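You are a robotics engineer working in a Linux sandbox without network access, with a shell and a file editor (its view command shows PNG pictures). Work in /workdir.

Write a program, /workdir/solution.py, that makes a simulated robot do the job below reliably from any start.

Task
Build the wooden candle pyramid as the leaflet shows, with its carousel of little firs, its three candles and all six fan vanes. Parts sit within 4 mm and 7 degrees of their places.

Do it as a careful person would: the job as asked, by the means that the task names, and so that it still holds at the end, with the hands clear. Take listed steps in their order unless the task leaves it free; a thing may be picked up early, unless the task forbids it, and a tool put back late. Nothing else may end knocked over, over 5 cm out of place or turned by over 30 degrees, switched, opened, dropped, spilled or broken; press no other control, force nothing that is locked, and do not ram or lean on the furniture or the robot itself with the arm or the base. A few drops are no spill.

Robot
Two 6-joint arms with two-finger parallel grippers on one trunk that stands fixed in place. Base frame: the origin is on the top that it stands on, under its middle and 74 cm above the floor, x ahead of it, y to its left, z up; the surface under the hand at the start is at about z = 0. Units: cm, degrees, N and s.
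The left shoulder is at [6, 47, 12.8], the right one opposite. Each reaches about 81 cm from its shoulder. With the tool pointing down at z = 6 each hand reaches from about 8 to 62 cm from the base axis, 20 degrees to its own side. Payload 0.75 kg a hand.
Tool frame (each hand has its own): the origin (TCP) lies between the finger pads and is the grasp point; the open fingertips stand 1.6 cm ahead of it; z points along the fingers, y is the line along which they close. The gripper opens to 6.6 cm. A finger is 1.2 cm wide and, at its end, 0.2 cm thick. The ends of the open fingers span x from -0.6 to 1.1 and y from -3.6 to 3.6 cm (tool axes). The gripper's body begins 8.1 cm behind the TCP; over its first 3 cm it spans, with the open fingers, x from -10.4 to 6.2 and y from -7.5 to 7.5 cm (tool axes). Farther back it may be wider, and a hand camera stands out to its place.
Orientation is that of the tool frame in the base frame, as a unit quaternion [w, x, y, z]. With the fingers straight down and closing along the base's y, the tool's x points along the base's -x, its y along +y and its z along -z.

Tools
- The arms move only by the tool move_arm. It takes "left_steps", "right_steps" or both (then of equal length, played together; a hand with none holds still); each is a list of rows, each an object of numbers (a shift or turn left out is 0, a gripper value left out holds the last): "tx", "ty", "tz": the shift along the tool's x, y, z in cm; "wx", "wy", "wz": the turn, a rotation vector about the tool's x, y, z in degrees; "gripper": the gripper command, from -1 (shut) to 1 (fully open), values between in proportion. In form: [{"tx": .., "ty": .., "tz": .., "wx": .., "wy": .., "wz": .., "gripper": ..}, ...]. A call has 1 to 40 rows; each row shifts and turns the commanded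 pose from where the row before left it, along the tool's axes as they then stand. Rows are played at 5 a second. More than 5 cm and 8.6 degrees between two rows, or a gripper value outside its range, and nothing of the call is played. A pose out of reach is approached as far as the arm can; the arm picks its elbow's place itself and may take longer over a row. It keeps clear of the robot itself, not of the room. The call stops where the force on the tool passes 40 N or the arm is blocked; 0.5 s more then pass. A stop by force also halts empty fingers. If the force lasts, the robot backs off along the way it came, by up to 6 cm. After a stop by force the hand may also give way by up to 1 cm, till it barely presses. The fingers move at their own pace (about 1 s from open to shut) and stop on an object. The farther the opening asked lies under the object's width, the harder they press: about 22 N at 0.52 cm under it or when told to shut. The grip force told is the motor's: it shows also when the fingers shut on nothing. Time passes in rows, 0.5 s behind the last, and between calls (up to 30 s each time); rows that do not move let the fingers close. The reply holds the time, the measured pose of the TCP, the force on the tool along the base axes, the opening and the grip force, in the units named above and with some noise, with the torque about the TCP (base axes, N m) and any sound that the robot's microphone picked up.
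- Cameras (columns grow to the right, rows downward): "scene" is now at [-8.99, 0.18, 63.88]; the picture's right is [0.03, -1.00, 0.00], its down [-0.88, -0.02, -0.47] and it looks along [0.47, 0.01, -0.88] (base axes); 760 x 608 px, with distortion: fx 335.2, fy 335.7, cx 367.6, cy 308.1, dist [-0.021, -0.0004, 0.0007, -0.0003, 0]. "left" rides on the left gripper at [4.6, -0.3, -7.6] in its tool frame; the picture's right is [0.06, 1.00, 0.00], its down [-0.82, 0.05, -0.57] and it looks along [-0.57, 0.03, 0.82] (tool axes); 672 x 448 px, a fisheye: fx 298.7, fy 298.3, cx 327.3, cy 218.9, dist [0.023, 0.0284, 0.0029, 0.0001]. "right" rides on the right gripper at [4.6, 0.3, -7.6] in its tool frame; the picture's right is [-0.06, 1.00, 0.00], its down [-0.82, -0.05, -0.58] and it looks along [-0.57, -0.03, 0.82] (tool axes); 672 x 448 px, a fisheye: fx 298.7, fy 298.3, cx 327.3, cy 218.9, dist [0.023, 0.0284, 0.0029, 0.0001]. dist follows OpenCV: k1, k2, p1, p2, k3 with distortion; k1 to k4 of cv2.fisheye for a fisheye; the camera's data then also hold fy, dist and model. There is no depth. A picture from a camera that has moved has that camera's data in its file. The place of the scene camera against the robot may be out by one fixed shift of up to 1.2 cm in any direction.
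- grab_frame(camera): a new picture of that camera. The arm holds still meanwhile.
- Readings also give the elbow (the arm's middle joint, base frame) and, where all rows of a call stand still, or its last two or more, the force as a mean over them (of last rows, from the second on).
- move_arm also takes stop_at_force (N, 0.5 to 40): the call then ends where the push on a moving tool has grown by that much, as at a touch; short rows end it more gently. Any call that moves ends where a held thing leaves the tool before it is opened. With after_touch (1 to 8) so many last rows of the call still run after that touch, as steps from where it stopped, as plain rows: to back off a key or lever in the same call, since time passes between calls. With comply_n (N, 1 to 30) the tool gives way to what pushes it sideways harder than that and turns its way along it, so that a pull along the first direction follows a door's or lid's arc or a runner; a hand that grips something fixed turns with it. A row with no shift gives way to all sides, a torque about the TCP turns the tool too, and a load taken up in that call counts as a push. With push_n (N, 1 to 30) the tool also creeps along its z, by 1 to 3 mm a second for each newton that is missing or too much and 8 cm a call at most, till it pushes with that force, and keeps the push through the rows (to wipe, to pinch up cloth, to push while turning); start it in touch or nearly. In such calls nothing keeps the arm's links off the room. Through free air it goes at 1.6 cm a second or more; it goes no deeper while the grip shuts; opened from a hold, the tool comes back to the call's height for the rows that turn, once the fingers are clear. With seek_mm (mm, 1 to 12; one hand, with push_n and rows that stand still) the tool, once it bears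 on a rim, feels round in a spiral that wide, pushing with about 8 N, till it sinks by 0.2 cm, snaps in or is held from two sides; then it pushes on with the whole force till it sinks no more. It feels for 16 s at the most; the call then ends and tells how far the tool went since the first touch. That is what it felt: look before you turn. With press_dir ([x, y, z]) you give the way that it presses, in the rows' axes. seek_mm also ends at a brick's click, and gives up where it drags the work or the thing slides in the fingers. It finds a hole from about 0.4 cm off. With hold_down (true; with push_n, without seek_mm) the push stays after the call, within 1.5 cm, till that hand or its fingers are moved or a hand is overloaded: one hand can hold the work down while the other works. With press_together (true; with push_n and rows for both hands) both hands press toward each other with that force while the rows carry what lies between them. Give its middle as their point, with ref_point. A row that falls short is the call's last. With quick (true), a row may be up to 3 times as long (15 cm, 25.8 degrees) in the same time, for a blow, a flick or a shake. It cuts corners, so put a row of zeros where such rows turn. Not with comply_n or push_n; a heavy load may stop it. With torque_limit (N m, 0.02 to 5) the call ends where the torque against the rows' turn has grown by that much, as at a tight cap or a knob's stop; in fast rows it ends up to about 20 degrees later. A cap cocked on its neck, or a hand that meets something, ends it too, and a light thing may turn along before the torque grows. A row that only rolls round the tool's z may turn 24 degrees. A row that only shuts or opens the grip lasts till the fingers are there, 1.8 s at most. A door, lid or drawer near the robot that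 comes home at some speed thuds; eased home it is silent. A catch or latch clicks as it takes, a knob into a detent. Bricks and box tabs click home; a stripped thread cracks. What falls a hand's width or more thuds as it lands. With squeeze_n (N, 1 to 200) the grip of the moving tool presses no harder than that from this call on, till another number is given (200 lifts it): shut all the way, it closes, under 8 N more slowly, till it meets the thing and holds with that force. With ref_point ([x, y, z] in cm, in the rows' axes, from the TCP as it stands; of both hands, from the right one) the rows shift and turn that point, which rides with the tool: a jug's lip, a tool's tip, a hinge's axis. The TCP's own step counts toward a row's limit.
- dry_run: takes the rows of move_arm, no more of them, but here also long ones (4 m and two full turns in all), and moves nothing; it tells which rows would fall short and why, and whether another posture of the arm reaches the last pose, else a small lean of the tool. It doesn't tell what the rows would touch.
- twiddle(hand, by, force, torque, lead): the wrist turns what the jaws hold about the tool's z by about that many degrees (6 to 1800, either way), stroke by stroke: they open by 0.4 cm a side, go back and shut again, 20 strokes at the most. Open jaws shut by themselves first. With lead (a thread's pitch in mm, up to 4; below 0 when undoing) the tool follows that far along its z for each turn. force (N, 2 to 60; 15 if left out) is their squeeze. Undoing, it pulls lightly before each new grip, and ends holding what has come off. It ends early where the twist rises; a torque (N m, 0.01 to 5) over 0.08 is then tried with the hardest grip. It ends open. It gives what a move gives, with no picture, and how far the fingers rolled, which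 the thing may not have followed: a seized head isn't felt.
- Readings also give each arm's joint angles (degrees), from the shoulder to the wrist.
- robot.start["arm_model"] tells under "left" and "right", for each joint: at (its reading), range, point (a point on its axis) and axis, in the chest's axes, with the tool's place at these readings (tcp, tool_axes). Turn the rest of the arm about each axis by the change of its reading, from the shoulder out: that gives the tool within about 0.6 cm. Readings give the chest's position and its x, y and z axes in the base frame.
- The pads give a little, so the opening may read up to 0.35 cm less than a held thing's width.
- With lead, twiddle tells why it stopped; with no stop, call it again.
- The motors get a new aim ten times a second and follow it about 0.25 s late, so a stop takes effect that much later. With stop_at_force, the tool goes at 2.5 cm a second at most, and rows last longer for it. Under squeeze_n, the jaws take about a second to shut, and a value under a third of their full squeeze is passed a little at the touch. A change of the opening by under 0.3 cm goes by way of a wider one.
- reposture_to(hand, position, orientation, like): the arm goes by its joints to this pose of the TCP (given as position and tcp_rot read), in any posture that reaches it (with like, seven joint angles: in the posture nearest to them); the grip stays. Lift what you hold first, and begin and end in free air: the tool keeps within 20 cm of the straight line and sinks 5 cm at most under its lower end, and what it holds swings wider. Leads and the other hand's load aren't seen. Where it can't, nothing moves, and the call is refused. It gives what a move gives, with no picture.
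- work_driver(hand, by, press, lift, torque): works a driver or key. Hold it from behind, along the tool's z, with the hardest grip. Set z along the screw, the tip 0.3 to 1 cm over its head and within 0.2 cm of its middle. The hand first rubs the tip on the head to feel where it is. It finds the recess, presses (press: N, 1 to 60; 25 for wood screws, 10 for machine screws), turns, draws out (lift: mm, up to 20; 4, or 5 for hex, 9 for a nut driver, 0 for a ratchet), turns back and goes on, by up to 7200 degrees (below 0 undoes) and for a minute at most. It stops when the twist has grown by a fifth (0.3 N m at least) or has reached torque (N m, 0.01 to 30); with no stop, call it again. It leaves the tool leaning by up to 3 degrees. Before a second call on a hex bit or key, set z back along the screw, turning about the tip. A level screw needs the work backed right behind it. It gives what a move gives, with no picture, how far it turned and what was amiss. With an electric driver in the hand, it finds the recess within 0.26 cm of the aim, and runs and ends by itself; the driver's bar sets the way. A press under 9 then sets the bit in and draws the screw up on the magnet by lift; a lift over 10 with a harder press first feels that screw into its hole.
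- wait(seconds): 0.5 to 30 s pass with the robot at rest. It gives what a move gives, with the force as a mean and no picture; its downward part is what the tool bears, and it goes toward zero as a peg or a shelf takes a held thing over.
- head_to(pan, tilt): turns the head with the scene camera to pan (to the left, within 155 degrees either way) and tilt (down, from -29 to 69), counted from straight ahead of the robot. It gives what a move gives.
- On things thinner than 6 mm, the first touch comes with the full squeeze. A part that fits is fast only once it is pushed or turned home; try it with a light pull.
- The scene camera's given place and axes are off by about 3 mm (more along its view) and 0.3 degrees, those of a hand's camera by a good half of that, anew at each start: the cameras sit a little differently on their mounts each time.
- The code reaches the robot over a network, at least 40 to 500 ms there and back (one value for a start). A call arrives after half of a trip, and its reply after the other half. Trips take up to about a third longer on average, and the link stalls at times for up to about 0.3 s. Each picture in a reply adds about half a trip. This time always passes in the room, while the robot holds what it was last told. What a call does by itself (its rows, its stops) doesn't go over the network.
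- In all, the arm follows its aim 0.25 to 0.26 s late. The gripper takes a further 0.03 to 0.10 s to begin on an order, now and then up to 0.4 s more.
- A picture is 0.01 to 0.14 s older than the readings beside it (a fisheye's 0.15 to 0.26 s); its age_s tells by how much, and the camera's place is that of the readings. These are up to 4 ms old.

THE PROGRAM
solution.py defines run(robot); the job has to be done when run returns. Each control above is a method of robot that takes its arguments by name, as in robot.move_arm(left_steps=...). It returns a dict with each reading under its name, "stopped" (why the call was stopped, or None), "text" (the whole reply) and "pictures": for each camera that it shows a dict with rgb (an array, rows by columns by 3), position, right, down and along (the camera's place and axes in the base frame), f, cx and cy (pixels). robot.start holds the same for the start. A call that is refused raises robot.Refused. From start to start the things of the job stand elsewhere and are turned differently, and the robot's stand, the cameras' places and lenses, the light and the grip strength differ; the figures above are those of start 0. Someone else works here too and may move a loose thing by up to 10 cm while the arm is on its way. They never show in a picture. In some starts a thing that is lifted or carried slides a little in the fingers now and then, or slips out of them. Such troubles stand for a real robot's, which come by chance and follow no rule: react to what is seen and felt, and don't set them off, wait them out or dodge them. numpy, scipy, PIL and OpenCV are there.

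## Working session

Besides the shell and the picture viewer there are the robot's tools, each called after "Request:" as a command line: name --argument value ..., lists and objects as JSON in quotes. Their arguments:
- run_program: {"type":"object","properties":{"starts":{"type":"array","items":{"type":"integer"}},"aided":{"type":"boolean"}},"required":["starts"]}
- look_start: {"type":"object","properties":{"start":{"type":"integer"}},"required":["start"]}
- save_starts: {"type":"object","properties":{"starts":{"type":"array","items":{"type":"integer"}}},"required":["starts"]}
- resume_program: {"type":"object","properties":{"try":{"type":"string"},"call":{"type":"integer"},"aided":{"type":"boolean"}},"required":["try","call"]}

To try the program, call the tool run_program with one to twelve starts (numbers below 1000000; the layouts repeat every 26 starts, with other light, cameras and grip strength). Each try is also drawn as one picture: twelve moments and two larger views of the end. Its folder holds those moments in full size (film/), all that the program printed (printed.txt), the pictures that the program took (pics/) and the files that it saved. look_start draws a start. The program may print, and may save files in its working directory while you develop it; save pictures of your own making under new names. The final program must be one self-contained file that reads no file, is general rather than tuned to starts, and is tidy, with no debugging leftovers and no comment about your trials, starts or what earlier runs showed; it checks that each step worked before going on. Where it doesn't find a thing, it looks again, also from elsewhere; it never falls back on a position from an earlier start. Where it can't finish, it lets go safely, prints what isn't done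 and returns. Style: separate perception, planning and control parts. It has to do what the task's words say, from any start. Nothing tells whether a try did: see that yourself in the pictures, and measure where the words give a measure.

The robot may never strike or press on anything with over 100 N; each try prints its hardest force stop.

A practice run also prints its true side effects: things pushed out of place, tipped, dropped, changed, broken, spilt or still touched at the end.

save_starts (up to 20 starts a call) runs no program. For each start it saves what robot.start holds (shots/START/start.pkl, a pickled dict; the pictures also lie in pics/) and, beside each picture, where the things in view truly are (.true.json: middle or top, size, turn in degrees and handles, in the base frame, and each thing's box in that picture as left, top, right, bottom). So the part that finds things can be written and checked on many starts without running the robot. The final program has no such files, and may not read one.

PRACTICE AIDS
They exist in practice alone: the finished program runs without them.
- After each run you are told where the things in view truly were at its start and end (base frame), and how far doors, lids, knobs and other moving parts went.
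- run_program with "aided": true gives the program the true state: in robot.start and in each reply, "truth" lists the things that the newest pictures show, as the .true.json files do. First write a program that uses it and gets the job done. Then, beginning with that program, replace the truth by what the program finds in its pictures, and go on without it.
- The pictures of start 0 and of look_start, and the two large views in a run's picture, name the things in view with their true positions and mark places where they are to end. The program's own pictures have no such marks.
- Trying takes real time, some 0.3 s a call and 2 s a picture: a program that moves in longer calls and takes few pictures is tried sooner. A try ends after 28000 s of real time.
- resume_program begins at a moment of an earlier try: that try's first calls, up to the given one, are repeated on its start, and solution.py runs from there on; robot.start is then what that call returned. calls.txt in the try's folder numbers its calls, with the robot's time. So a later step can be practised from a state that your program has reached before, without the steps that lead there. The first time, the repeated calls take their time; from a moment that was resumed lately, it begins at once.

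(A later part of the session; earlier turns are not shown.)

```bash
cd /workdir; cat src/30_view.py src/35_search.py
```

```text
# ======================================================================================
# Perception 3: pictures, and fitting shapes to their edges
# ======================================================================================

EDGE_NOISE = 0.7        # px, of one edge sample
EDGE_SPACING = 3.0      # px between the samples along an edge


class View:
    """One picture with its lens, the chain that places it, and the things that it may show."""

    def __init__(self, picture, chain):
        self.rgb = np.asarray(picture['rgb'])
        self.smooth = cv2.GaussianBlur(self.rgb.astype(np.float32), (0, 0), 0.6)
        self.white = white_of(self.rgb)
        self.focal = np.array([picture['f'], picture.get('fy', picture['f'])], float)
        self.centre = np.array([picture['cx'], picture['cy']], float)
        self.dist = np.asarray(picture.get('dist', np.zeros(5)), float)
        self.fisheye = picture.get('model') == 'fisheye'
        self.size = np.array(self.rgb.shape[1::-1])
        self.chain = chain
        self.things = {}        # thing -> (shape, chain) at the time of the picture

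    @property
    def pose(self):
        return chain_pose(self.chain)

    def add(self, thing):
        self.things[thing] = thing.shape, thing.chain

    def lens(self, local):
        """Pixels of points that are given in the camera's axes."""
        k = self.dist
        if self.fisheye:
            radius = np.maximum(np.hypot(local[:, 0], local[:, 1]), 1e-9)
            theta = np.arctan2(radius, local[:, 2])
            t = theta ** 2
            bent = theta * (1 + t * (k[0] + t * (k[1] + t * (k[2] + t * k[3]))))
            return local[:, :2] * (bent / radius)[:, None] * self.focal + self.centre
        a, b = np.clip(local[:, :2] / np.maximum(local[:, 2:], 1e-3), -2.5, 2.5).T
        t = a * a + b * b
        gain = 1 + t * (k[0] + t * (k[1] + t * k[4]))
        flat = np.c_[a * gain + 2 * k[2] * a * b + k[3] * (t + 2 * a * a),
                     b * gain + k[2] * (t + 2 * b * b) + 2 * k[3] * a * b]
        return flat * self.focal + self.centre

    def project(self, points):
        return self.lens(apply(inverse(self.pose), np.atleast_2d(points)))

    def rays(self, pixels):
        """The directions in the room along which these pixels look."""
        pixels = np.atleast_2d(np.asarray(pixels, float))
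        flat = (pixels - self.centre) / self.focal
        for _ in range(8):
            if self.fisheye:
                theta = np.linalg.norm(flat, axis=1, keepdims=True)
                local = np.c_[flat * np.sinc(theta / np.pi), np.cos(theta)]
            else:
                local = np.c_[flat, np.ones(len(flat))]
            flat = flat + 0.85 * (pixels - self.lens(local)) / self.focal
        return unit(local) @ self.pose[:3, :3].T

    def on_level(self, pixels, z):
        """Where these pixels' rays meet the level plane at height z."""
        eye, rays = self.pose[:3, 3], self.rays(pixels)
        return eye + rays * ((z - eye[2]) / np.minimum(rays[:, 2:], -1e-3))

    def inside(self, pixels, border=4):
        within = ((pixels > border) & (pixels < self.size - 1 - border)).all(1)
        if self.fisheye:
            within &= np.linalg.norm(pixels - self.centre, axis=1) < 0.5 * self.size[0] - border
        return within

    def colours(self, pixels):
        """Colours at an array (rows, columns, 2) of pixel positions."""
        return cv2.remap(self.smooth, pixels.astype(np.float32), None, cv2.INTER_LINEAR,
                         borderMode=cv2.BORDER_REPLICATE)

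    def unhidden(self, points, owner=None):
        """Which points in the room lie in the picture with nothing known before them."""
        eye = self.pose[:3, 3]
        seen = self.inside(self.project(points))
        for thing, (shape, chain) in self.things.items():
            if seen.any():
                back = inverse(chain_pose(chain))
                grow = -0.01 if thing is owner else thing.halo
                seen[seen] = ~shape.hides(apply(back, eye), apply(back, points[seen]), grow)
        return seen


class Outline:
    """The edges of one thing as one view should show them."""

    def __init__(self, view, thing):
        self.view, self.thing = view, thing
        shape, self.chain = view.things[thing]
        place, camera = chain_pose(self.chain), view.pose
        points, tangents, outward, paints = shape.edges_from(apply(inverse(place), camera[:3, 3]))
        points = apply(place, points)
        local = apply(inverse(camera), points)
        pixels = view.lens(local)
        slopes = np.stack([(view.lens(local + 0.01 * axis) - pixels) / 0.01
                           for axis in camera[:3, :3]], axis=2)
        along = np.einsum('nij,nj->ni', slopes, tangents @ place[:3, :3].T)
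        share = np.minimum(np.linalg.norm(along, axis=1) / EDGE_SPACING, 1)
        keep = np.diff(np.floor(np.cumsum(share)), prepend=0) > 0
        keep[keep] = view.unhidden(points[keep], thing)
        normals = unit(along[keep] @ [[0, 1], [-1, 0]])
        slopes, outward = slopes[keep], outward[keep] @ place[:3, :3].T
        normals[np.einsum('ni,nij,nj->n', normals, slopes, outward) < 0] *= -1
        self.points, self.pixels, self.normals = points[keep], pixels[keep], normals
        self.paints, self.crease = paints[keep], ~outward.any(1)
        self.slopes = np.einsum('ni,nij->nj', normals, slopes)

    def __len__(self):
        return len(self.points)

    def evidence(self, reach, shift=(0, 0)):
        """Offsets along the normals, with the contrast and an edge's likelihood at each."""
        offsets = np.arange(-reach - 2, reach + 2.1, 0.5)
        spots = self.pixels[:, None] + shift + offsets[:, None] * self.normals[:, None]
        aside = (self.normals @ [[0, 1], [-1, 0]])[:, None]
        strip = sum(self.view.colours(spots + s * aside) for s in (-1, 0, 1)) / 3
        inner, outer = strip[:, :-8], strip[:, 8:]
        change = strip[:, 5:-3] - strip[:, 3:-5]
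        contrast = np.linalg.norm(change, axis=2)
        relative = contrast / (strip[:, 4:-4].mean(2) + 40)
        likely = relative ** 2 / (relative ** 2 + 0.045 ** 2)
        hole = self.paints == HOLE
        likely[hole] *= change[hole].sum(2) > 0
        own = paint_match(inner / self.view.white, self.paints[:, None])
        other = paint_match(outer / self.view.white, self.paints[:, None])
        fits = np.where(self.crease[:, None], 0.7 * np.minimum(own, other), own * (1 - 0.3 * other))
        likely[~hole] *= 0.15 + 0.85 * fits[~hole]
        return offsets[4:-4], contrast, likely

    def candidates(self, reach):
        """For each sample, the offsets of the edges near it and their likelihoods."""
        offsets, contrast, likely = self.evidence(reach + 0.5)
        before, here, after = contrast[:, :-2], contrast[:, 1:-1], contrast[:, 2:]
        peak = (here >= before) & (here > after)
        strongest = maximum_filter1d(here, 11, axis=1)
        fine = 0.25 * (before - after) / np.minimum(before - 2 * here + after, -1e-6)
        return (offsets[1:-1] + np.where(peak, fine, 0),
                likely[:, 1:-1] * peak * np.sqrt(here / (strongest + 1e-6)))

    def jacobian(self, links):
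        """How each sample moves along its normal when the free links are nudged."""
        result = np.zeros((len(self), 6 * len(links)))
        for chain, sign in ((self.chain, 1), (self.view.chain, -1)):
            frame = np.eye(4)
            for link in chain:
                frame = frame @ link.pose
                if link in links:
                    i = 6 * links.index(link)
                    lever = np.cross(self.points - frame[:3, 3], self.slopes) * RAD
                    result[:, i:i + 3] += sign * self.slopes @ frame[:3, :3]
                    result[:, i + 3:i + 6] += sign * lever @ frame[:3, :3]
        return result

    def support(self):
        """From 0 to 1: how well the picture bears out the outline where it is now."""
        if len(self) < 6:
            return 0.0
        offsets, likely = self.candidates(2)
        best = (likely * np.exp(-0.5 * (offsets / 1.0) ** 2)).max(1)
        return float(np.average(best, weights=np.where(self.crease, 0.2, 1)))


def fit(sights, links, reaches=(6, 3, 2)):
    """Adjust the links till the outlines of the sights (view, thing) lie on edges.

    Returns the information matrix of the result, priors included.
    """
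    prior = block_diag(*[link.info for link in links])
    info = prior
    for reach in reaches:
        outlines = [o for o in (Outline(*sight) for sight in sights) if len(o)]
        if not outlines:
            break
        offsets, likely = map(np.vstack, zip(*[o.candidates(reach) for o in outlines]))
        jacobian = np.vstack([o.jacobian(links) for o in outlines])
        strain = np.concatenate([step_between(link.mean, link.pose) for link in links])
        step = np.zeros(len(strain))
        for width in np.geomspace(0.6 * reach, max(0.2 * reach, 0.6), 8):
            misses = offsets - (jacobian @ step)[:, None]
            votes = likely * np.exp(-0.5 * (misses / width) ** 2)
            total = votes.sum(1) + 1e-9
            weighted = jacobian.T * (total / (total + 0.15) / max(EDGE_NOISE, 0.5 * width) ** 2)
            info = prior + weighted @ jacobian
            pull = weighted @ ((votes * offsets).sum(1) / total)
            step = np.linalg.solve(info, pull - prior @ strain)
        for link, own in zip(links, step.reshape(-1, 6)):
            link.pose = nudged(link.pose, own)
    return info


def slide_search(sights, reach):
    """The shift in the picture, of up to reach px, that lays these outlines best on edges."""
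    outlines = [Outline(*sight) for sight in sights]
    view = sights[0][0]
    pixels, normals, paints = (np.concatenate([getattr(o, name)[~o.crease] for o in outlines])
                               for name in ('pixels', 'normals', 'paints'))
    if len(pixels) < 8:
        return np.zeros(2), 0.0
    few = slice(None, None, len(pixels) // 150 + 1)
    pixels, normals, paints = pixels[few, None], normals[few, None], paints[few, None]

    def scores(shifts, gap):
        inner = view.colours(pixels + shifts - gap * normals)
        outer = view.colours(pixels + shifts + gap * normals)
        relative = np.linalg.norm(outer - inner, axis=2) / ((inner + outer).mean(2) / 2 + 40)
        edge = relative ** 2 / (relative ** 2 + 0.12 ** 2)
        own = paint_match(inner / view.white, paints)
        other = paint_match(outer / view.white, paints)
        fits = np.where(paints == HOLE, (outer - inner).sum(2) > 0, own * (1 - 0.3 * other))
        return (edge * (0.15 + 0.85 * fits)).mean(0)

    best = np.zeros(2)
    for span, pitch in ((reach, max(2.0, reach / 12)), (max(2.0, reach / 12), 1.0)):
        steps = np.arange(-np.ceil(span / pitch), np.ceil(span / pitch) + 1) * pitch
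        shifts = best + np.array(list(product(steps, steps)))
        score = scores(shifts, max(1.3, 0.8 * pitch))
        best = shifts[np.argmax(score * (1 - 0.1 * (shifts ** 2).sum(1) / reach ** 2))]
    return best, float(score.max())


def capture(sights, links, reach):
    """Bring outlines that are up to reach px off near enough to their edges for a fit."""
    shift, score = slide_search(sights, reach)
    if score > 0:
        outlines = [Outline(*sight) for sight in sights]
        jacobian = np.vstack([o.jacobian(links) for o in outlines])
        wanted = np.concatenate([o.normals @ shift for o in outlines])
        weight = 10 / len(wanted)
        prior = block_diag(*[link.info for link in links])
        step = np.linalg.solve(prior + weight * jacobian.T @ jacobian, weight * jacobian.T @ wanted)
        for link, own in zip(links, step.reshape(-1, 6)):
            link.pose = nudged(link.pose, own)
    return score
# ======================================================================================
# Perception 4: the things on the table, and finding them in a picture
# ======================================================================================

ZONE = np.array([(-6, -37), (73, 55)])      # the part of the table that is searched
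ON_TABLE = (0.5, 0.5, 0.03, 0.6, 0.6, 10)   # sigmas of a pose, along and about the room's axes
PROPPED = (0.5, 0.5, 0.4, 12, 12, 12)
IN_SOCKET = (0.04, 0.04, 0.08, 1.5, 1.5, 2)
FLAT = (0.3, 0.3, 0.01, 0.02, 0.02, 2)


class Thing:
    """A thing and what is believed of its pose, relative to what bears or holds it."""

    halo = 0.05

    def __init__(self, kind, where, spread=ON_TABLE, host=None, socket=None):
        self.kind = kind
        self.put(where, spread, host, socket)

    def put(self, where, spread, host=None, socket=None):
        """Believe it to be at this pose in the room, to within sigmas in the room's axes."""
        self.host, self.socket, self.spread = host, socket, spread
        axes = block_diag(where[:3, :3], where[:3, :3])
        self.link = Link(inverse(host.pose) @ where if host else where,
                         axes.T @ np.diag(np.square(spread)) @ axes)

    @property
    def shape(self):
        return self.kind.shape

    @property
    def chain(self):
        return (self.host.chain if self.host else []) + [self.link]

    @property
    def pose(self):
        return chain_pose(self.chain)

    @property
    def middle(self):
        return apply(self.pose, self.shape.middle)

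    @property
    def cloud(self):
        return apply(self.pose, self.kind.cloud)


def in_zone(points):
    return ((points[:, :2] > ZONE[0]) & (points[:, :2] < ZONE[1])).all(1)


def seated(host, socket):
    """A new part that sits home in a socket."""
    return Thing(socket.kind, host.pose @ socket.pose, IN_SOCKET, host, socket)


def patches(view, shape, place):
    """The outlines of a shape's solids and holes in a view: (height, paint, polygon)."""
    facing = (view.pose[:3, 3] - apply(place, shape.middle)) @ place[:3, 2] > 0
    groups = list(zip(shape.corners, shape.paints)) + [(rim, HOLE) for rim in shape.holes if facing]
    points = apply(place, np.vstack([corners for corners, _ in groups]))
    pixels = np.clip(view.project(points), -2000, 3000).astype(np.float32)
    ahead = apply(inverse(view.pose), points)[:, 2] > 0.5
    ends = np.cumsum([len(corners) for corners, _ in groups])
    spans = [slice(end - len(corners), end) for (corners, _), end in zip(groups, ends)]
    return [(points[span, 2].max() + 0.05 * (paint == HOLE), paint, cv2.convexHull(pixels[span])[:, 0])
            for (_, paint), span in zip(groups, spans) if ahead[span].all()]


def painted(all_patches, size, origin=(0, 0)):
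    """An image of the patches' paints, with 255 where there is none."""
    image = np.full((size[1], size[0]), 255, np.uint8)
    for _, paint, polygon in sorted(all_patches, key=lambda patch: patch[0]):
        cv2.fillConvexPoly(image, np.round((polygon - origin) * 16).astype(np.int32), paint, 8, 4)
    return image


def grown(mask, pixels):
    disc = cv2.getStructuringElement(cv2.MORPH_ELLIPSE, (2 * pixels + 1,) * 2)
    return cv2.dilate(mask.astype(np.uint8), disc) > 0


def clash(a, b):
    """Whether two things would have to share their space."""
    return b.shape.holds(apply(inverse(b.pose), a.cloud[::5]), -0.1).mean() > 0.12 or (
        a.kind is b.kind and np.linalg.norm(a.middle - b.middle) < 1.5)


class Search:
    """Finds things in a view, by the colours that its known things do not account for."""

    def __init__(self, view):
        self.view = view
        self.matches, self.drawn, self.scores = {}, {}, {}

    def match(self, paint):
        """From 0 to 1 for each pixel: how much it looks like this material."""
        if paint not in self.matches:
            if paint == HOLE:
                grey = self.view.smooth.mean(2)
                around = cv2.morphologyEx(grey, cv2.MORPH_CLOSE,
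                                          np.ones((25, 25) if self.view.fisheye else (7, 7)))
                match = np.clip(6 * (around - grey) / (around + 20) - 0.3, 0, 1)
            else:
                match = paint_match(self.view.smooth / self.view.white, paint)
            if paint == BEECH:
                match *= np.interp((self.view.smooth / self.view.white).mean(2), (0.42, 0.55), (0.48, 1))
            self.matches[paint] = match.astype(np.float32)
        return self.matches[paint]

    def evidence(self, kind):
        """For each of a kind's materials, an image from -1 (not it) to 1 (it, unaccounted for)."""
        view = self.view
        for thing, (shape, chain) in view.things.items():
            if thing not in self.drawn:
                self.drawn[thing] = patches(view, shape, chain_pose(chain))
        known = painted([patch for thing in view.things for patch in self.drawn[thing]
                         if patch[1] != FELT], view.size)
        accounted = (known == CLUTTER) | (known == BLACK) | (self.match(BLACK) - self.match(FELT) > 0.3)
        for paint in {NAVY, GREEN} - {kind.paint}:
            accounted |= grown(self.match(paint) - self.match(FELT) > 0.4, 1)
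        for paint in set(np.unique(known)) - {255, CLUTTER, BLACK}:
            accounted |= grown(known == paint, 2 + 2 * view.fisheye) & (self.match(paint) > 0.3)
        return {paint: np.where(accounted, np.float32(-0.1), 2 * self.match(paint) - 1)
                for paint in kind.shape.paints} | {HOLE: (2 * self.match(HOLE) - 1) * (known == 255)}

    def seeds(self, kind, maps):
        """The patches of the picture that may be such a thing: (middle, half size)."""
        mask = (maps[kind.paint] > 0).astype(np.uint8)
        if kind is DISC:
            mask = grown((maps[HOLE] > 0) & (cv2.blur(mask * 1.0, (25, 25)) > 0.75), 5)
        else:
            mask = cv2.morphologyEx(mask, cv2.MORPH_OPEN, np.ones((2, 2)))
        _, _, stats, middles = cv2.connectedComponentsWithStats(mask.astype(np.uint8))
        spots = self.view.on_level(middles, 1)
        areas = stats[:, 4] * (np.linalg.norm(spots - self.view.pose[:3, 3], axis=1)
                               / self.view.focal[0]) ** 2
        full = np.prod(np.sort(np.ptp(kind.cloud, axis=0))[1:])
        wanted = in_zone(spots) & (areas > 0.05 * full * (kind is not DISC)) & (areas < 12 * full)
        wanted[0] = False
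        return [(middles[i], stats[i, 2:4] / 2) for i in np.argsort(-areas) if wanted[i]][:30]

    def slide(self, kind, where, maps, reach):
        """Shift a pose over the table, by up to reach px, to where the colours suit it best."""
        own = patches(self.view, kind.shape, where)
        corners = np.vstack([polygon for _, _, polygon in own])
        rim = int(np.clip(0.05 * np.ptp(corners, axis=0).max(), 2, 8))
        origin = np.floor(corners.min(0)).astype(int) - rim - 1
        size = np.ceil(corners.max(0)).astype(int) + rim + 2 - origin
        if size.max() > 700:
            return -1.0, where
        sketch = painted(own, size, origin)
        body = sketch != 255
        ring = grown(body, rim + 1) & ~grown(body, 1)
        reach = np.broadcast_to(reach, 2).astype(int)
        crop = np.float32([[1, 0, reach[0] - origin[0]], [0, 1, reach[1] - origin[1]]])
        scores = 0
        for paint in set(np.unique(sketch)) - {255}:
            weights = (sketch == paint) / body.sum()
            if paint == HOLE:
                weights *= (0.5 if kind is DISC else 0.15) / weights.sum()
            if paint == kind.paint:
                weights = 0.7 * weights - 0.3 * ring / ring.sum()
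            region = cv2.warpAffine(maps[paint], crop, (size + 2 * reach).tolist(),
                                    flags=cv2.INTER_NEAREST)
            scores = scores + cv2.matchTemplate(region, weights.astype(np.float32), cv2.TM_CCORR)
        _, score, _, best = cv2.minMaxLoc(scores)
        middle = apply(where, kind.shape.middle)
        target = self.view.on_level(self.view.project(middle) + best - reach, middle[2])[0]
        return score, shifted(where, target - middle)

    def guesses(self, kind, maps, seed, rests):
        """The best few poses for a thing at a seed, as (score, pose, its sigmas)."""
        middle, half = seed
        best = []
        for rest, spread in rests:
            tried = []
            span = kind.symmetry if rest[2, 2] > 0.999 else 360
            for yaw in np.arange(0, max(span, 1), 10 if kind in LEAFLET else 6):
                where = turn(yaw * Z) @ rest
                centre = apply(where, kind.shape.middle)
                where = shifted(where, self.view.on_level(middle, centre[2])[0] - centre)
                tried.append(self.slide(kind, where, maps, np.minimum(half, 60) + 3))
            best += [(*self.slide(kind, where, maps, 4), spread)
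                     for _, where in sorted(tried, key=lambda guess: -guess[0])[:2]]
        return [guess for guess in best if guess[0] > max(0.1, max(g[0] for g in best) - 0.2)]

    def judge(self, thing, maps):
        """Fit a supposed thing to the edges, and score how well edges and colours suit it."""
        self.view.add(thing)
        fit([(self.view, thing)], [thing.link], (5, 3, 2))
        edges = Outline(self.view, thing).support()
        del self.view.things[thing]
        colours = self.slide(thing.kind, thing.pose, maps, 0)[0]
        unusual = not thing.socket and angle_between(thing.pose[2, :3], thing.kind.rests[0][2, :3]) > 20
        self.scores[thing] = (min(edges + colours, 0.3 + 3 * colours, 0.2 + 3 * edges)
                              - 0.12 * unusual - 0.12 * (thing.spread is PROPPED))
        return self.scores[thing]

    def accept(self, thing, least):
        """Add a supposed thing to the view if it has room and the picture bears it out."""
        others = [t for t in self.view.things if isinstance(t, Thing) and t is not thing.host]
        if (self.judge(thing, self.evidence(thing.kind)) > least
                and not any(clash(thing, other) for other in others)):
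            self.view.add(thing)
        return thing in self.view.things

    def find(self, kind, count=1):
        """Up to count new things of a kind that lie about on the table."""
        rests = [(rest, ON_TABLE if kind in LEAFLET else FLAT) for rest in kind.rests]
        if kind is FIR:
            rests += [(lying(0.2, 36), PROPPED), (lying(0.75, 63), PROPPED)]
        maps = self.evidence(kind)
        hopefuls = [Thing(kind, where, spread) for seed in self.seeds(kind, maps) * (count > 0)
                    for _, where, spread in self.guesses(kind, maps, seed, rests)]
        found, least = [], 0.35 if kind in RACKS else 0.7
        for thing in sorted(hopefuls, key=lambda thing: -self.judge(thing, maps)):
            if len(found) < count and self.scores[thing] > least and self.accept(thing, least):
                found.append(thing)
        return found + (self.find(kind, count - len(found)) if 0 < len(found) < count else [])

    def find_racked(self, kind):
        """A rack with the parts that stand in it, the rack turned the way that suits best."""
        groups = [[]]
        for rack in self.find(kind):
            del self.view.things[rack]
            for yaw in (0, 180):
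                group = [Thing(kind, rack.pose @ turn(yaw * Z), FLAT)]
                self.accept(group[0], -9)
                group += [part for part in (seated(group[0], socket) for socket in kind.sockets)
                          if self.accept(part, 0.7 if part.kind in (FIR, VANE) else -0.5)]
                groups.append(group)
                for thing in group:
                    self.view.things.pop(thing, None)
        best = max(groups, key=lambda group: sum(max(self.scores[t] - 0.4, 0) for t in group))
        for thing in best:
            self.view.add(thing)
        return best

    def find_mat(self):
        """The mat and what stands round it."""
        grid = np.stack(np.meshgrid(*map(np.arange, *ZONE), [0], indexing='ij'), -1)[:, :, 0]
        pixels = self.view.project(grid.reshape(-1, 3)).reshape(*grid.shape[:2], 2)
        colours = self.view.colours(pixels) / self.view.white
        cover = cv2.blur(paint_match(colours, FELT) - paint_match(colours, WHITE), (73, 35),
                         borderType=cv2.BORDER_CONSTANT)
        if cover.max() < 0.2:
            return []
        mat = Thing(MAT, pose(grid.reshape(-1, 3)[cover.argmax()]), (1, 1, *FLAT[2:]))
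        self.view.add(mat)
        fit([(self.view, mat)], [mat.link], (8, 5, 3))
        surroundings = Thing(SURROUNDINGS, mat.pose, FLAT, mat)
        self.view.add(surroundings)
        return [mat, surroundings]
```

```bash
cd /workdir; cat src/40_world.py src/60_arm.py
```

```text
# ======================================================================================
# Perception 5: the world as the cameras have shown it
# ======================================================================================

TRIM_SPREAD = (0.15, 0.15, 0.15, 0.3, 0.3, 0.3)     # what calibration leaves of a hand's error
SEEN = 0.3                                          # the least support of a thing that is there


def camera_pose(picture):
    axes = np.column_stack([picture['right'], picture['down'], picture['along']])
    return pose(picture['position'], Rotation.from_matrix(axes).as_matrix())


def lineage(thing):
    """A thing and the things that bear it."""
    return [thing] + lineage(thing.host) if isinstance(thing, Thing) else []


class World:
    """All known things, and how far the pyramid has got."""

    def __init__(self):
        self.things = [Thing(TRUNK, np.eye(4))]

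    def of(self, *kinds):
        return [thing for thing in self.things if thing.kind in kinds]

    def built(self, *kinds):
        return [thing for thing in self.of(*kinds) if lineage(thing)[-1].kind is BASE]

    def spare(self, *kinds):
        return [thing for thing in self.of(*kinds) if thing not in self.built(*kinds)]

    def vacancies(self, kind, hosts=None):
        """The empty sockets for a kind, as (host, socket); in the pyramid if no hosts are given."""
        return [(host, socket) for host in hosts or self.built(BASE, *LEAFLET)
                for socket in host.kind.sockets if socket.kind is kind
                and not any(thing.socket is socket for thing in self.things)]

    def missing(self, kind):
        return LEAFLET.get(kind, 1) - len(self.of(kind))

    def forget(self, thing):
        self.things = [other for other in self.things if thing not in lineage(other)]


class Eyes:
    """Takes pictures and keeps the world up to date with them."""

    def __init__(self, robot, arms, world):
        self.robot, self.arms, self.world = robot, arms, world
        self.head_error = Link(np.eye(4), (0.7, 0.7, 0.7, 0.3, 0.3, 0.3))

    def look(self, arm=None):
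        """A new view from an arm's camera, or from the head's."""
        name = arm.side if arm else 'scene'
        picture = self.robot.grab_frame(camera=name)['pictures'][name]
        if arm:
            arm.note_camera(camera_pose(picture))
            view = View(picture, arm.chain + [arm.mount])
            view.trim = arm.trim
        else:
            view = View(picture, [Link(camera_pose(picture)), self.head_error])
            view.trim = self.head_error
        for thing in self.world.things + self.arms:
            view.add(thing)
        return view

    def discover(self, view, kinds):
        """Search a view for those things of these kinds that the world still lacks."""
        search = Search(view)
        for kind in (MAT, BASE, *RACKS, YOKE, HUB, FIR, VANE, PILLAR, SPINDLE, DISC, CANDLE):
            if kind in kinds and self.world.missing(kind) > 0:
                self.world.things += (search.find_mat() if kind is MAT else
                                      search.find_racked(kind) if kind in RACKS else
                                      search.find(kind, self.world.missing(kind)))

    def landmarks(self):
        return self.world.of(BASE, YOKE, HUB, MAT, *RACKS)

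    def register(self, arm, views):
        """Fit an arm's camera mount and joint offsets to its views, of which the last is new."""
        view, offsets = views[-1], arm.kin.offsets
        sights = [(view, thing) for thing in self.landmarks()]
        if len(views) == 1:
            capture([(view, arm)], [arm.mount], 14)
            fit([(view, arm)], [arm.mount], (6, 4, 2))
        before, results = [link.pose for link in offsets], []
        for roll in (0, -4, 4, -8, 8) if len(views) == 1 else (0,):
            for link, value in zip(offsets, before):
                link.pose = value
            offsets[5].pose = offsets[5].pose @ turn(roll * Z)
            capture(sights, offsets, 50 if len(views) == 1 else 26)
            fit(sights, offsets, (10, 6, 3))
            results.append((support(sights), [link.pose for link in offsets]))
        score, values = max(results, key=lambda result: result[0])
        for link, value in zip(offsets, values if score > 0.15 else before):
            link.pose = value
        return score > 0.15

    def calibrate(self, views):
        """Adjust the joints' offsets, the cameras and the landmarks to all these views at once."""
        links = [thing.link for thing in self.landmarks()] + [view.trim for view in views]
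        sights = [(view, thing) for view in views for thing in self.landmarks()]
        for arm in self.arms:
            links += arm.kin.offsets + [arm.mount]
            sights += [(view, arm) for view in views if arm.mount in view.chain][:2]
        fit(sights, links, (4, 3, 2))
        for arm in self.arms:
            arm.kin.adopt_offsets()
        for thing in self.landmarks():
            thing.link.mean = thing.link.pose

    def measure(self, views, things, reach=10):
        """Refine the poses of things, of what bears them and of the cameras; gives the support."""
        family = list(dict.fromkeys(member for thing in things for member in lineage(thing)))
        resting = [thing for thing in family if thing.host not in self.arms]
        for view in views:
            if resting:
                loose = [thing.link for thing in things if not thing.host and thing.kind is not BASE]
                capture([(view, thing) for thing in resting], [view.trim] + loose, reach)
                fit([(view, thing) for thing in resting], [view.trim] + loose, (5, 3))
        for thing in set(family) - set(resting):
            capture([(views[0], thing)], [thing.link], reach)
            fit([(views[0], thing)], [thing.link], (6, 4))
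        fit(list(product(views, family)),
            [thing.link for thing in family] + [view.trim for view in views], (5, 3, 2))
        return [max(support([(view, thing)]) for view in views) for thing in things]

    def confirm(self, view, thing):
        """Find a spare part again in a close view, in whatever way it lies there."""
        del view.things[thing]
        search = Search(view)
        view.add(thing)
        self.measure([view], [thing], 14)
        del view.things[thing]
        score = search.judge(thing, search.evidence(thing.kind))
        if not thing.socket and score < 1.35:
            for other in search.find(thing.kind):
                if search.scores[other] > score:
                    score = search.scores[other]
                    thing.put(other.pose, other.spread)
        view.add(thing)
        if score > 0.6:
            self.measure([view], [thing], 4)
        return score > 0.6 or bool(thing.socket) and support([(view, thing)]) > SEEN


def support(sights):
    """From 0 to 1: how well the pictures bear out these sights (view, thing) on the whole."""
    outlines = [Outline(*sight) for sight in sights]
    return sum(o.support() * len(o) for o in outlines) / max(sum(map(len, outlines)), 1)
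# ======================================================================================
# Control 1: one arm
# ======================================================================================

JOINT_LAG = np.array([0.24, 0.45, 0.42, 0.3, 0.25, 0.3])    # friction holds a joint back by this
JOINT_NUDGE = np.array([0.4, 0.4, 0.4, 1.0, 1.0, 1.0])      # the least turn that a joint repeats well


class Setback(Exception):
    """A step did not work out and has to be planned anew."""


class Arm:
    """One arm: what it reads, what it was last told, and its ways of moving."""

    halo = 0.12

    def __init__(self, robot, side):
        self.robot, self.side = robot, side
        start = robot.start
        self.kin = Kinematics(start['arm_model'][side], start['chest position'])
        self.trim = Link(np.eye(4), TRIM_SPREAD)
        self.note(start)
        self.aim = self.read
        self.sag = np.zeros(6)
        self.stated_mount = inverse(self.read) @ camera_pose(start['pictures'][side])
        self.mount = Link(self.stated_mount, (0.25, 0.25, 0.25, 0.35, 0.35, 0.35))

    def note(self, reply):
        axes = Rotation.from_quat(np.roll(reply[self.side + '_tcp_rot'], -1)).as_matrix()
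        self.read = pose(reply[self.side + '_position'], axes)
        self.width = reply[self.side + '_gripper_width']
        self.force = np.array(reply[self.side + '_wrist_force'])

    def note_camera(self, stated):
        """Take the hand's pose from that of a new picture, which gets a trim of its own."""
        self.read = stated @ inverse(self.stated_mount)
        self.trim = Link(self.trim.pose, TRIM_SPREAD)
        self.trim.mean = np.eye(4)

    @property
    def joints(self):
        return self.kin.solve(self.pose)

    @property
    def chain(self):
        return self.kin.chain(self.kin.solve(self.read)) + [self.trim]

    @property
    def pose(self):
        return chain_pose(self.chain)

    @property
    def shape(self):
        return hand_shape(round(self.width, 2))

    def readings_for(self, joints):
        """What the joints would read with the hand truly in this posture."""
        return self.kin.solve(self.kin.forward(joints) @ inverse(self.trim.pose)) - self.kin.bias

    def send(self, aims, width=None, **options):
        """Play one row for each aim, or more where a step is too long."""
        rows = []
        for aim in aims:
            step = step_between(self.aim, aim)
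            pieces = int(max(np.linalg.norm(step[:3]) / 4.95, np.linalg.norm(step[3:]) / 8.5)) + 1
            for left in range(pieces, 0, -1):
                step = step_between(self.aim, aim) / left
                self.aim = nudged(self.aim, step)
                rows.append(dict(zip(('tx', 'ty', 'tz', 'wx', 'wy', 'wz'), step.round(5).tolist())))
        if width is not None:
            rows[0]['gripper'] = float(np.clip(2 * width / OPEN - 1, -1, 1))
        for first in range(0, len(rows), 40):
            reply = self.robot.move_arm(**{self.side + '_steps': rows[first:first + 40]}, **options)
            self.note(reply)
            if reply['stopped']:
                self.aim = self.read
                break
        return reply

    def aims_for(self, path):
        """The aims that lead the joints along a path, each ahead by what friction takes."""
        here = self.kin.solve(self.read)
        lead = np.clip(self.kin.solve(self.aim) - here - self.sag, -JOINT_LAG, JOINT_LAG)
        aims = []
        for joints in map(self.readings_for, path):
            lead = np.clip(lead + 5 * (joints - here) * JOINT_LAG / JOINT_NUDGE, -JOINT_LAG, JOINT_LAG)
            aims.append(self.kin.forward(joints + lead + self.sag))
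            here = joints
        return aims

    def follow(self, path, width=None, **options):
        """Move through free air along a path of true joint angles."""
        reply = self.send(self.aims_for(path), width, **options)
        here = self.kin.solve(self.read)
        lead = self.kin.solve(self.aim) - here
        if (np.abs(lead - self.sag) > JOINT_LAG + 1.5).any():
            self.aim, self.sag = self.read, np.zeros(6)
        return reply

    def line(self, goal, pace=1.0, start=None):
        """The path of a straight move, at so many cm a row."""
        start = self.pose if start is None else start
        step = step_between(start, goal)
        count = int(max(np.linalg.norm(step[:3]), np.linalg.norm(step[3:]) / 5) / pace) + 1
        return [self.kin.solve(nudged(start, step * i / count)) for i in range(1, count + 1)]

    def travel(self, waypoints, width=None):
        """Swing by the joints through waypoints, easing in and out at each."""
        path, here = [], self.joints
        for joints in waypoints:
            cruise = max(int(np.ceil(duration(self.kin, here, joints) - 1.3)), 0)
            shares = np.cumsum([0.5] + [1] * cruise + [0.6, 0.2])
            path += [here + (joints - here) * share for share in shares / shares[-1]]
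            here = joints
        self.trim = Link(np.eye(4), TRIM_SPREAD)
        reply = self.follow(path + [here], width)
        if reply['stopped'] or np.abs(self.joints - here).max() > 5:
            raise Setback(f'the {self.side} arm did not get there')

    def settle(self, goal, point, onward=-Z, within=0.06, rounds=4):
        """Bring a point of the hand exactly into line with where it is at a goal pose.

        Joints that stick come to rest alike after like moves, so the same short approach is
        repeated with the last error taken off.
        """
        target = self.kin.solve(goal)
        ahead = self.kin.solve(shifted(goal, onward)) - target
        run_up = np.where(ahead < 0, -1, 1) * np.maximum(JOINT_NUDGE, 0.4 * np.abs(ahead))
        for _ in range(rounds):
            self.follow([target - share * run_up for share in (1, 1, 0.5, 0)])
            self.sag = np.clip(self.sag + 0.8 * (target - self.joints), -1.5, 1.5)
            miss = apply(goal, point) - apply(self.pose, point)
            if np.linalg.norm(np.cross(miss, onward)) < within and abs(miss @ onward) < 2 * within:
                break
        return miss

    def relax(self, width=None):
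        """Stop pressing on anything, and then set the opening."""
        rest = self.kin.forward(self.kin.solve(self.read) + self.sag)
        self.send([rest])
        if width is not None:
            self.send([rest], width)

    def shut(self):
        self.send([self.aim], 0)
```

```bash
cd /workdir; cat src/50_plan.py; cat dev/load.py; cat dev/t20.py
```

```text
# ======================================================================================
# Planning: free space, grasps, vantage points and routes
# ======================================================================================

STANDOFF = 4.0          # how far back along the fingers the hand waits before and after a grip
HOVER = 1.5             # how far a carried part clears its socket or the table
OPEN = 6.6
SPINS = np.arange(0, 360, 10)
PITCHES = np.array([-50, -40, -30, -20, -10, 0, 10, 20, 30, 38, 45, 51, 56])


@lru_cache(maxsize=None)
def hand_probes(width):
    """Points on the hand, dense at the fingertips, and how many of them are on the tips."""
    coarse = hand_shape(width).surface(1.2)
    tips = FINGER_TIPS + np.sign(FINGER_TIPS[:, 1:2]) * (width / 2 - 1) * Y
    return np.vstack([tips, coarse[coarse[:, 2] <= -1.5]]), len(tips)


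def arm_points(arm, joints, width):
    """Points on the hand and then on the forearm at these true joint angles."""
    stages = arm.kin.stages(joints)
    elbow = np.linalg.multi_dot(stages[:3])
    hand = elbow @ np.linalg.multi_dot(stages[3:])
    return np.vstack([apply(hand, hand_probes(round(width, 1))[0]), apply(elbow, FOREARM)])


FINGER_TIPS = np.array([point for point in hand_shape(2).surface(0.4) if point[2] > -1.5])
FOREARM = np.array([polar(3.2, a, z) for a in range(0, 360, 40) for z in range(-2, 31, 2)])


class Space:
    """The room that one arm has between the things, the table and the other arm."""

    def __init__(self, world, arms, arm, without=(), extra=()):
        self.arm = arm
        clouds = [thing.cloud for thing in world.things
                  if thing not in without and thing.host is not arm and thing.kind is not MAT]
        clouds += [arm_points(other, other.joints, other.width) for other in arms
                   if other is not arm and other not in without]
        self.tree = cKDTree(np.vstack(clouds + list(extra)), balanced_tree=False)

    def gaps(self, points, most):
        return np.minimum(self.tree.query(points, distance_upper_bound=most)[0],
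                          np.minimum(points[:, 2], most))

    def clearance(self, joints, width, most=3.0):
        """The gaps round the fingertips and round the rest of the arm."""
        gaps = self.gaps(arm_points(self.arm, joints, width), most + 0.5)
        tips = hand_probes(round(width, 1))[1]
        return gaps[:tips].min() - 0.08, gaps[tips:].min() - 0.5

    def crowding(self, stops):
        """A cost for passing these stops (hand pose, opening), infinite if one collides."""
        cost = 0
        for hand, width in stops:
            tips, body = self.clearance(self.arm.kin.solve(hand), width)
            if min(tips, body) < 0.1:
                return np.inf
            cost = max(cost, 1.5 * max(1 - tips / 0.6, 0) ** 2 + 2 * max(1 - body / 2.2, 0) ** 2)
        return cost

    def route(self, goal, width, load=None):
        """Joint angles to pass on the way to a goal, with the points of a load; None if barred."""
        kin, start = self.arm.kin, self.arm.joints

        def room(joints):
            gaps = self.clearance(joints, width)
            if load is not None:
                gaps += (self.gaps(apply(kin.forward(joints), load), 3).min() - 0.1,)
            return min(gaps)

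        ends = [(kin.forward(joints), room(joints)) for joints in (start, goal)]

        def free(a, b, margin):
            for joints in between(kin, a, b, 1.5, 5):
                place = kin.forward(joints)[:3, 3]
                needs = [min(0.7 * gap, gap - 0.1) + 0.15 * max(np.linalg.norm(place - end[:3, 3]) - 3, 0)
                         for end, gap in ends]
                if room(joints) < min(margin, *needs):
                    return False
            return True

        def exits(end, joints):
            """Postures above and behind an end of the route."""
            inward = unit((kin.shoulder - end[:3, 3]) * (1, 1, 0))
            shifts = [rise * Z + way for rise in (0, 4, 9, 15, 22)
                      for way in (0 * Z, -6 * end[:3, 2], 8 * inward, 16 * inward)]
            return [joints] + [kin.limited(kin.solve(shifted(end, shift))) for shift in shifts[1:]]

        firsts, lasts = exits(ends[0][0], start), exits(ends[1][0], goal)
        pairs = sorted(product(range(len(firsts)), range(len(lasts))), key=lambda pair: (
            duration(kin, start, firsts[pair[0]]) + duration(kin, firsts[pair[0]], lasts[pair[1]])
            + duration(kin, lasts[pair[1]], goal) + 2 * np.count_nonzero(pair)))
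        for margin in (2.5, 1.2):
            leaves = lru_cache(None)(lambda i: free(start, firsts[i], margin))
            arrives = lru_cache(None)(lambda j: free(goal, lasts[j], margin))
            for i, j in pairs:
                if leaves(i) and arrives(j) and free(lasts[j], firsts[i], margin):
                    return [firsts[i]] * (i > 0) + [lasts[j]] * (j > 0) + [goal]
        return None


def duration(kin, a, b, shift=4.2, angle=7.5):
    """How many steps of at most this shift and turn lead from one posture to another."""
    hands = [kin.forward(joints) for joints in np.linspace(a, b, 4)]
    steps = np.array([step_between(*pair) for pair in zip(hands, hands[1:])])
    return max(3 * np.linalg.norm(steps[:, :3], axis=1).max() / shift,
               3 * np.linalg.norm(steps[:, 3:], axis=1).max() / angle, np.abs(b - a).max() / (1.5 * angle))


def between(kin, a, b, shift, angle):
    return np.linspace(a, b, int(np.ceil(duration(kin, a, b, shift, angle))) + 1)[1:]


def backed(hand, distance=STANDOFF):
    return hand @ pose(-distance * Z)


def approach_width(width):
    """The opening with which the fingers pass a part of this width."""
    return min(width + 1.3, OPEN)


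def viewing_width(width):
    return min(width + 3.0, OPEN)


@lru_cache(maxsize=None)
def grasps_of(kind):
    """Hand poses in a part's axes and their costs, by grip, pitch and spin about its axis."""
    hands = np.array([[[pose(point, rot(spin * Z) @ rot((180 - pitch) * Y)) @ pose(-kind.pad)
                        for spin in SPINS] for pitch in PITCHES] for point, _, _ in kind.grips])
    costs = (np.array([cost for _, _, cost in kind.grips])[:, None, None]
             + 0.5 * ((PITCHES[:, None] - kind.pitch) / 50) ** 2
             + np.where((kind is VANE) & (SPINS % 180 > 0), np.inf, 0))
    return hands, costs


class Move:
    """Taking a part with one hand and setting it down: in a host's socket, or on the table."""

    def __init__(self, arm, width, grasp, place, target, cost):
        self.arm, self.width, self.grasp, self.place, self.cost = arm, width, grasp, place, cost
        self.goal, self.host, self.socket = target
        self.travel = self.socket.travel if self.socket else 0


class Planner:
    def __init__(self, arms, world):
        self.arms, self.world = arms, world

    def space(self, arm, without=(), extra=()):
        return Space(self.world, self.arms, arm, without, extra)

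    def targets(self, kind, hosts=None):
        return [(host.pose @ socket.pose, host, socket)
                for host, socket in self.world.vacancies(kind, hosts)]

    def best_move(self, part, targets, where=None):
        """The cheapest move of a part to any target (pose, host, socket); None if there is none."""
        moves = [self.move_by(arm, part, targets, part.pose if where is None else where)
                 for arm in self.arms if targets]
        return min(filter(None, moves), key=lambda move: move.cost, default=None)

    def move_by(self, arm, part, targets, where):
        kind, strain = part.kind, arm.kin.strain
        grasps, own_costs = grasps_of(kind)
        rise = (part.socket.travel if part.socket else 0) + HOVER
        drops = [(socket.travel if socket else 0) + HOVER for _, _, socket in targets]
        hands = np.array([goal @ grasps for goal in [where] + [goal for goal, _, _ in targets]])
        costs = np.array([np.maximum.reduce([strain(h), strain(backed(h)), strain(pose(up * Z) @ h)])
                          for h, up in zip(hands, [rise] + drops)])
        costs[hands[..., 2, 2] > 0.1] = np.inf
        costs[0] += own_costs + 2 * hands[0][..., 2, 1] ** 2 * (kind is not VANE)
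        if np.isinf(costs[0]).all() or np.isinf(costs[1:]).all():
            return None
        space = self.space(arm, [part, *self.arms])
        # Spins that differ by the part's symmetry hold it alike: one may serve at either end.
        alike = max(kind.symmetry // 10, 1)
        costs = costs.reshape(*costs.shape[:3], -1, alike)
        hands = hands.reshape(*costs.shape, 4, 4)
        checked = set()
        while True:
            totals = costs[0].min(2) + costs[1:].min((0, 3))
            if np.isinf(totals.min()):
                return None
            grip, pitch, spin = np.unravel_index(totals.argmin(), totals.shape)
            options = costs[:, grip, pitch, :, spin]
            end, turned = np.unravel_index(options[1:].argmin(), options[1:].shape)
            pick, place = (0, grip, pitch, options[0].argmin(), spin), (end + 1, grip, pitch, turned, spin)
            width = kind.grips[grip][1]
            if {pick, place} <= checked:
                return Move(arm, width, inverse(where) @ hands[pick], hands[place], targets[end],
                            totals.min())
            if (grip, pitch, spin) not in checked:
                checked.add((grip, pitch, spin))
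                body = apply(inverse(hands[pick]) @ where, kind.cloud)
                if hand_shape(width).holds(body[body[:, 2] < -1.5], 0.15).any():
                    costs[:, grip, pitch, :, spin] = np.inf
                continue
            index, up = (place, drops[end]) if pick in checked else (pick, rise)
            hand, passing = hands[index], approach_width(width)
            stops = [(hand, passing), (backed(hand, 1.5), passing),
                     (backed(hand), viewing_width(width) if index is pick else passing)]
            stops += [(shifted(hand, z * Z), width) for z in np.arange(up, 0.5, -3)]
            costs[index] += space.crowding(stops)
            checked.add(index)

    def vantages(self, arm, target, distances, pitches, rolls=(0,)):
        """The reachable hand poses from which an arm's camera has a point in clear view."""
        outward = heading(target - arm.kin.shoulder)
        hands = np.array([
            pose(target, rot((outward + yaw) * Z) @ rot((180 - pitch) * Y) @ rot(roll * X))
            @ pose(-arm.mount.pose[:3, 3] - distance * unit((-0.26, 0, 1)))
            for yaw, pitch, roll, distance in product(range(-75, 76, 15), pitches, rolls, distances)])
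        costs = arm.kin.strain(hands)
        return [(cost, hand) for cost, hand in zip(costs, hands) if cost < 0.8]

    def calibration_poses(self, arm, count):
        """Postures, as unlike as may be, in which the hand's camera sees the base."""
        space, target = self.space(arm), self.world.of(BASE)[0].middle
        options = [arm.kin.solve(hand) for _, hand
                   in self.vantages(arm, target, (28, 36), (0, 20, 40), (-15, 15))]
        options = [joints for joints in options
                   if abs(joints[3]) < 65 and min(space.clearance(joints, OPEN, 6)) > 5]
        chosen = sorted(options, key=lambda joints: np.abs(joints[[3, 5]]).sum())[:1]
        while len(chosen) < min(count, len(options)):
            chosen.append(max(options, key=lambda joints: min(
                np.linalg.norm((joints - other) * (2, 2, 2, 1, 1, 0.5)) for other in chosen)))
        return sorted(chosen, key=lambda joints: joints[5])

    def watch_pose(self, helper, part, move):
        """Where the idle hand's camera sees a move's end from another side than the busy one."""
        worker, place = move.arm, move.place
        busy = [arm_points(worker, worker.kin.solve(hand), OPEN) for hand in (
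            place, backed(place), shifted(place, (move.travel + HOVER) * Z), part.pose @ move.grasp,
            backed(part.pose @ move.grasp), shifted(part.pose @ move.grasp, 8 * Z))]
        space = self.space(helper, [worker], busy)
        lift = (move.travel + 0.4) * Z
        hovering = shifted(move.goal, lift)
        cloud = part.kind.cloud
        spots = apply(hovering, cloud[np.linalg.norm(cloud, axis=1) < 5][::12])
        spots = np.vstack([spots] + [hovering[:3, 3] + polar(1, a, -0.3) for a in range(0, 360, 20)])
        screens = [(thing.shape, inverse(thing.pose)) for thing in self.world.things
                   if thing is not part and thing.kind is not MAT]
        screens.append((hand_shape(move.width), inverse(shifted(place, lift))))
        target = hovering[:3, 3]
        busy_ray = unit(target - apply(shifted(place, lift), worker.mount.pose[:3, 3]))
        options = []
        for cost, hand in self.vantages(helper, target, (18, 23, 29, 36), (25, 42, 58)) + [(-0.2, helper.pose)]:
            eye = apply(hand, helper.mount.pose[:3, 3])
            if angle_between(hand[:3, :3] @ (-0.26, 0, 1), target - eye) < 14:
                hidden = np.any([shape.hides(apply(back, eye), apply(back, spots))
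                                 for shape, back in screens + [(hand_shape(OPEN), inverse(hand))]], axis=0)
                options.append((0.5 * cost + 2 * hidden.mean() + 1.5 * (unit(target - eye) @ busy_ray) ** 2
                                + np.linalg.norm(target - eye) / 25, hand))
        for _, hand in sorted(options, key=lambda option: option[0]):
            if min(space.clearance(helper.kin.solve(hand), OPEN, 4)) > 3.2:
                return hand
        return None
import glob, sys, pickle, json, time
sys.path.insert(0,'/workdir/dev')
for _f in sorted(glob.glob('/workdir/src/*.py')):
    exec(compile(open(_f).read(),_f,'exec'),globals())
from util import montage, camRp, quat2R
np.set_printoptions(precision=2,suppress=True,linewidth=170)
def campose(p):
    R,t=camRp(p); return pose(t,R)
def overlay(view,things=None,scale=2,crop=None,gamma=.75,flip=True,pad=25):
    im=(255*(view.rgb/255.)**gamma).astype(np.uint8)
    O=[Outline(view,t) for t in (things or view.things) if len(view.things[t][0].rows)]
    x0=y0=0
    if crop:
        px=np.vstack([o.pixels for o in O]+[np.zeros((0,2))]) if crop is True else Outline(view,crop).pixels
        if len(px):
            x0,y0=np.maximum(px.min(0)-pad,0).astype(int); x1,y1=(px.max(0)+pad).astype(int); im=im[y0:y1,x0:x1]
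    if scale>20: scale=min(scale/im.shape[1],.75*scale/im.shape[0])
    im=cv2.resize(im,None,fx=scale,fy=scale,interpolation=cv2.INTER_CUBIC)
    for o in O:
        for p,c in zip(o.pixels,o.crease):
            u=((p-(x0,y0)+.5)*scale-.5)*16
            cv2.circle(im,(int(u[0]),int(u[1])),int(16*min(1.3,.35*scale)),(0,255,255) if c else (255,0,255),-1,cv2.LINE_AA,4)
    return im[::-1,::-1] if flip and view.fisheye else im
from load import *
KINDS={k.name:k for k in (*LEAFLET,*RACKS,BASE,MAT,SURROUNDINGS)}
class R: pass
def setup(s):
    r=R(); r.start=pickle.load(open(f'/workdir/shots/{s}/start.pkl','rb')); arms=[Arm(r,'left'),Arm(r,'right')]; w=World()
    for a,y in zip(arms,(42,-36)): a.read=pose((25,y,27),rot(heading((19,y-a.kin.shoulder[1]))*Z)@rot(180*Y))
    for n,p,h,k in pickle.load(open(f'/tmp/layout{s}.pkl','rb')):
        host=w.of(KINDS[h])[0] if h else None
        w.things.append(Thing(KINDS[n],p,ON_TABLE,host,host.kind.sockets[k] if k is not None else None))
    t=json.load(open(glob.glob(f'/workdir/shots/{s}/pics/*scene*.true.json')[0])); t=t['things'] if isinstance(t,dict) else t
    if not w.of(HUB): w.things.append(Thing(HUB,pose([*t[4]['centre'][:2],0])))
    return arms,w
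def one(s):
    arms,w=setup(s); P=Planner(arms,w); out=[]; t0=time.time()
    for k in LEAFLET:
        o=k.name[:3]+':'
        while w.spare(k):
            ms=[(P.best_move(p,P.targets(k)),p) for p in w.spare(k)]
            ok=[m for m in ms if m[0]]
            if ok:
                m,p=max(ok,key=lambda m:m[0].cost) if k is VANE else min(ok,key=lambda m:m[0].cost); p.put(m.goal,IN_SOCKET,m.host,m.socket)
                o+='%s%d%s '%(m.arm.side[0],round(np.degrees(np.arctan2(-m.place[2,0],-m.place[2,2]))),'(%.1f)'%m.cost if m.cost>2.5 else '')
            else:
                p=ms[0][1]; o+='NONE%s '%p.middle[:2].astype(int); g,h,so=P.targets(k)[0]; p.put(g,IN_SOCKET,h,so)
        out.append(o)
    print(s,w.of(BASE)[0].middle[:2].astype(int),''.join(out),'%ds'%(time.time()-t0),flush=True)
if __name__=='__main__':
  from multiprocessing import Pool
  Pool(2).map(one,list(map(int,sys.argv[1:])) or range(26),1)
```

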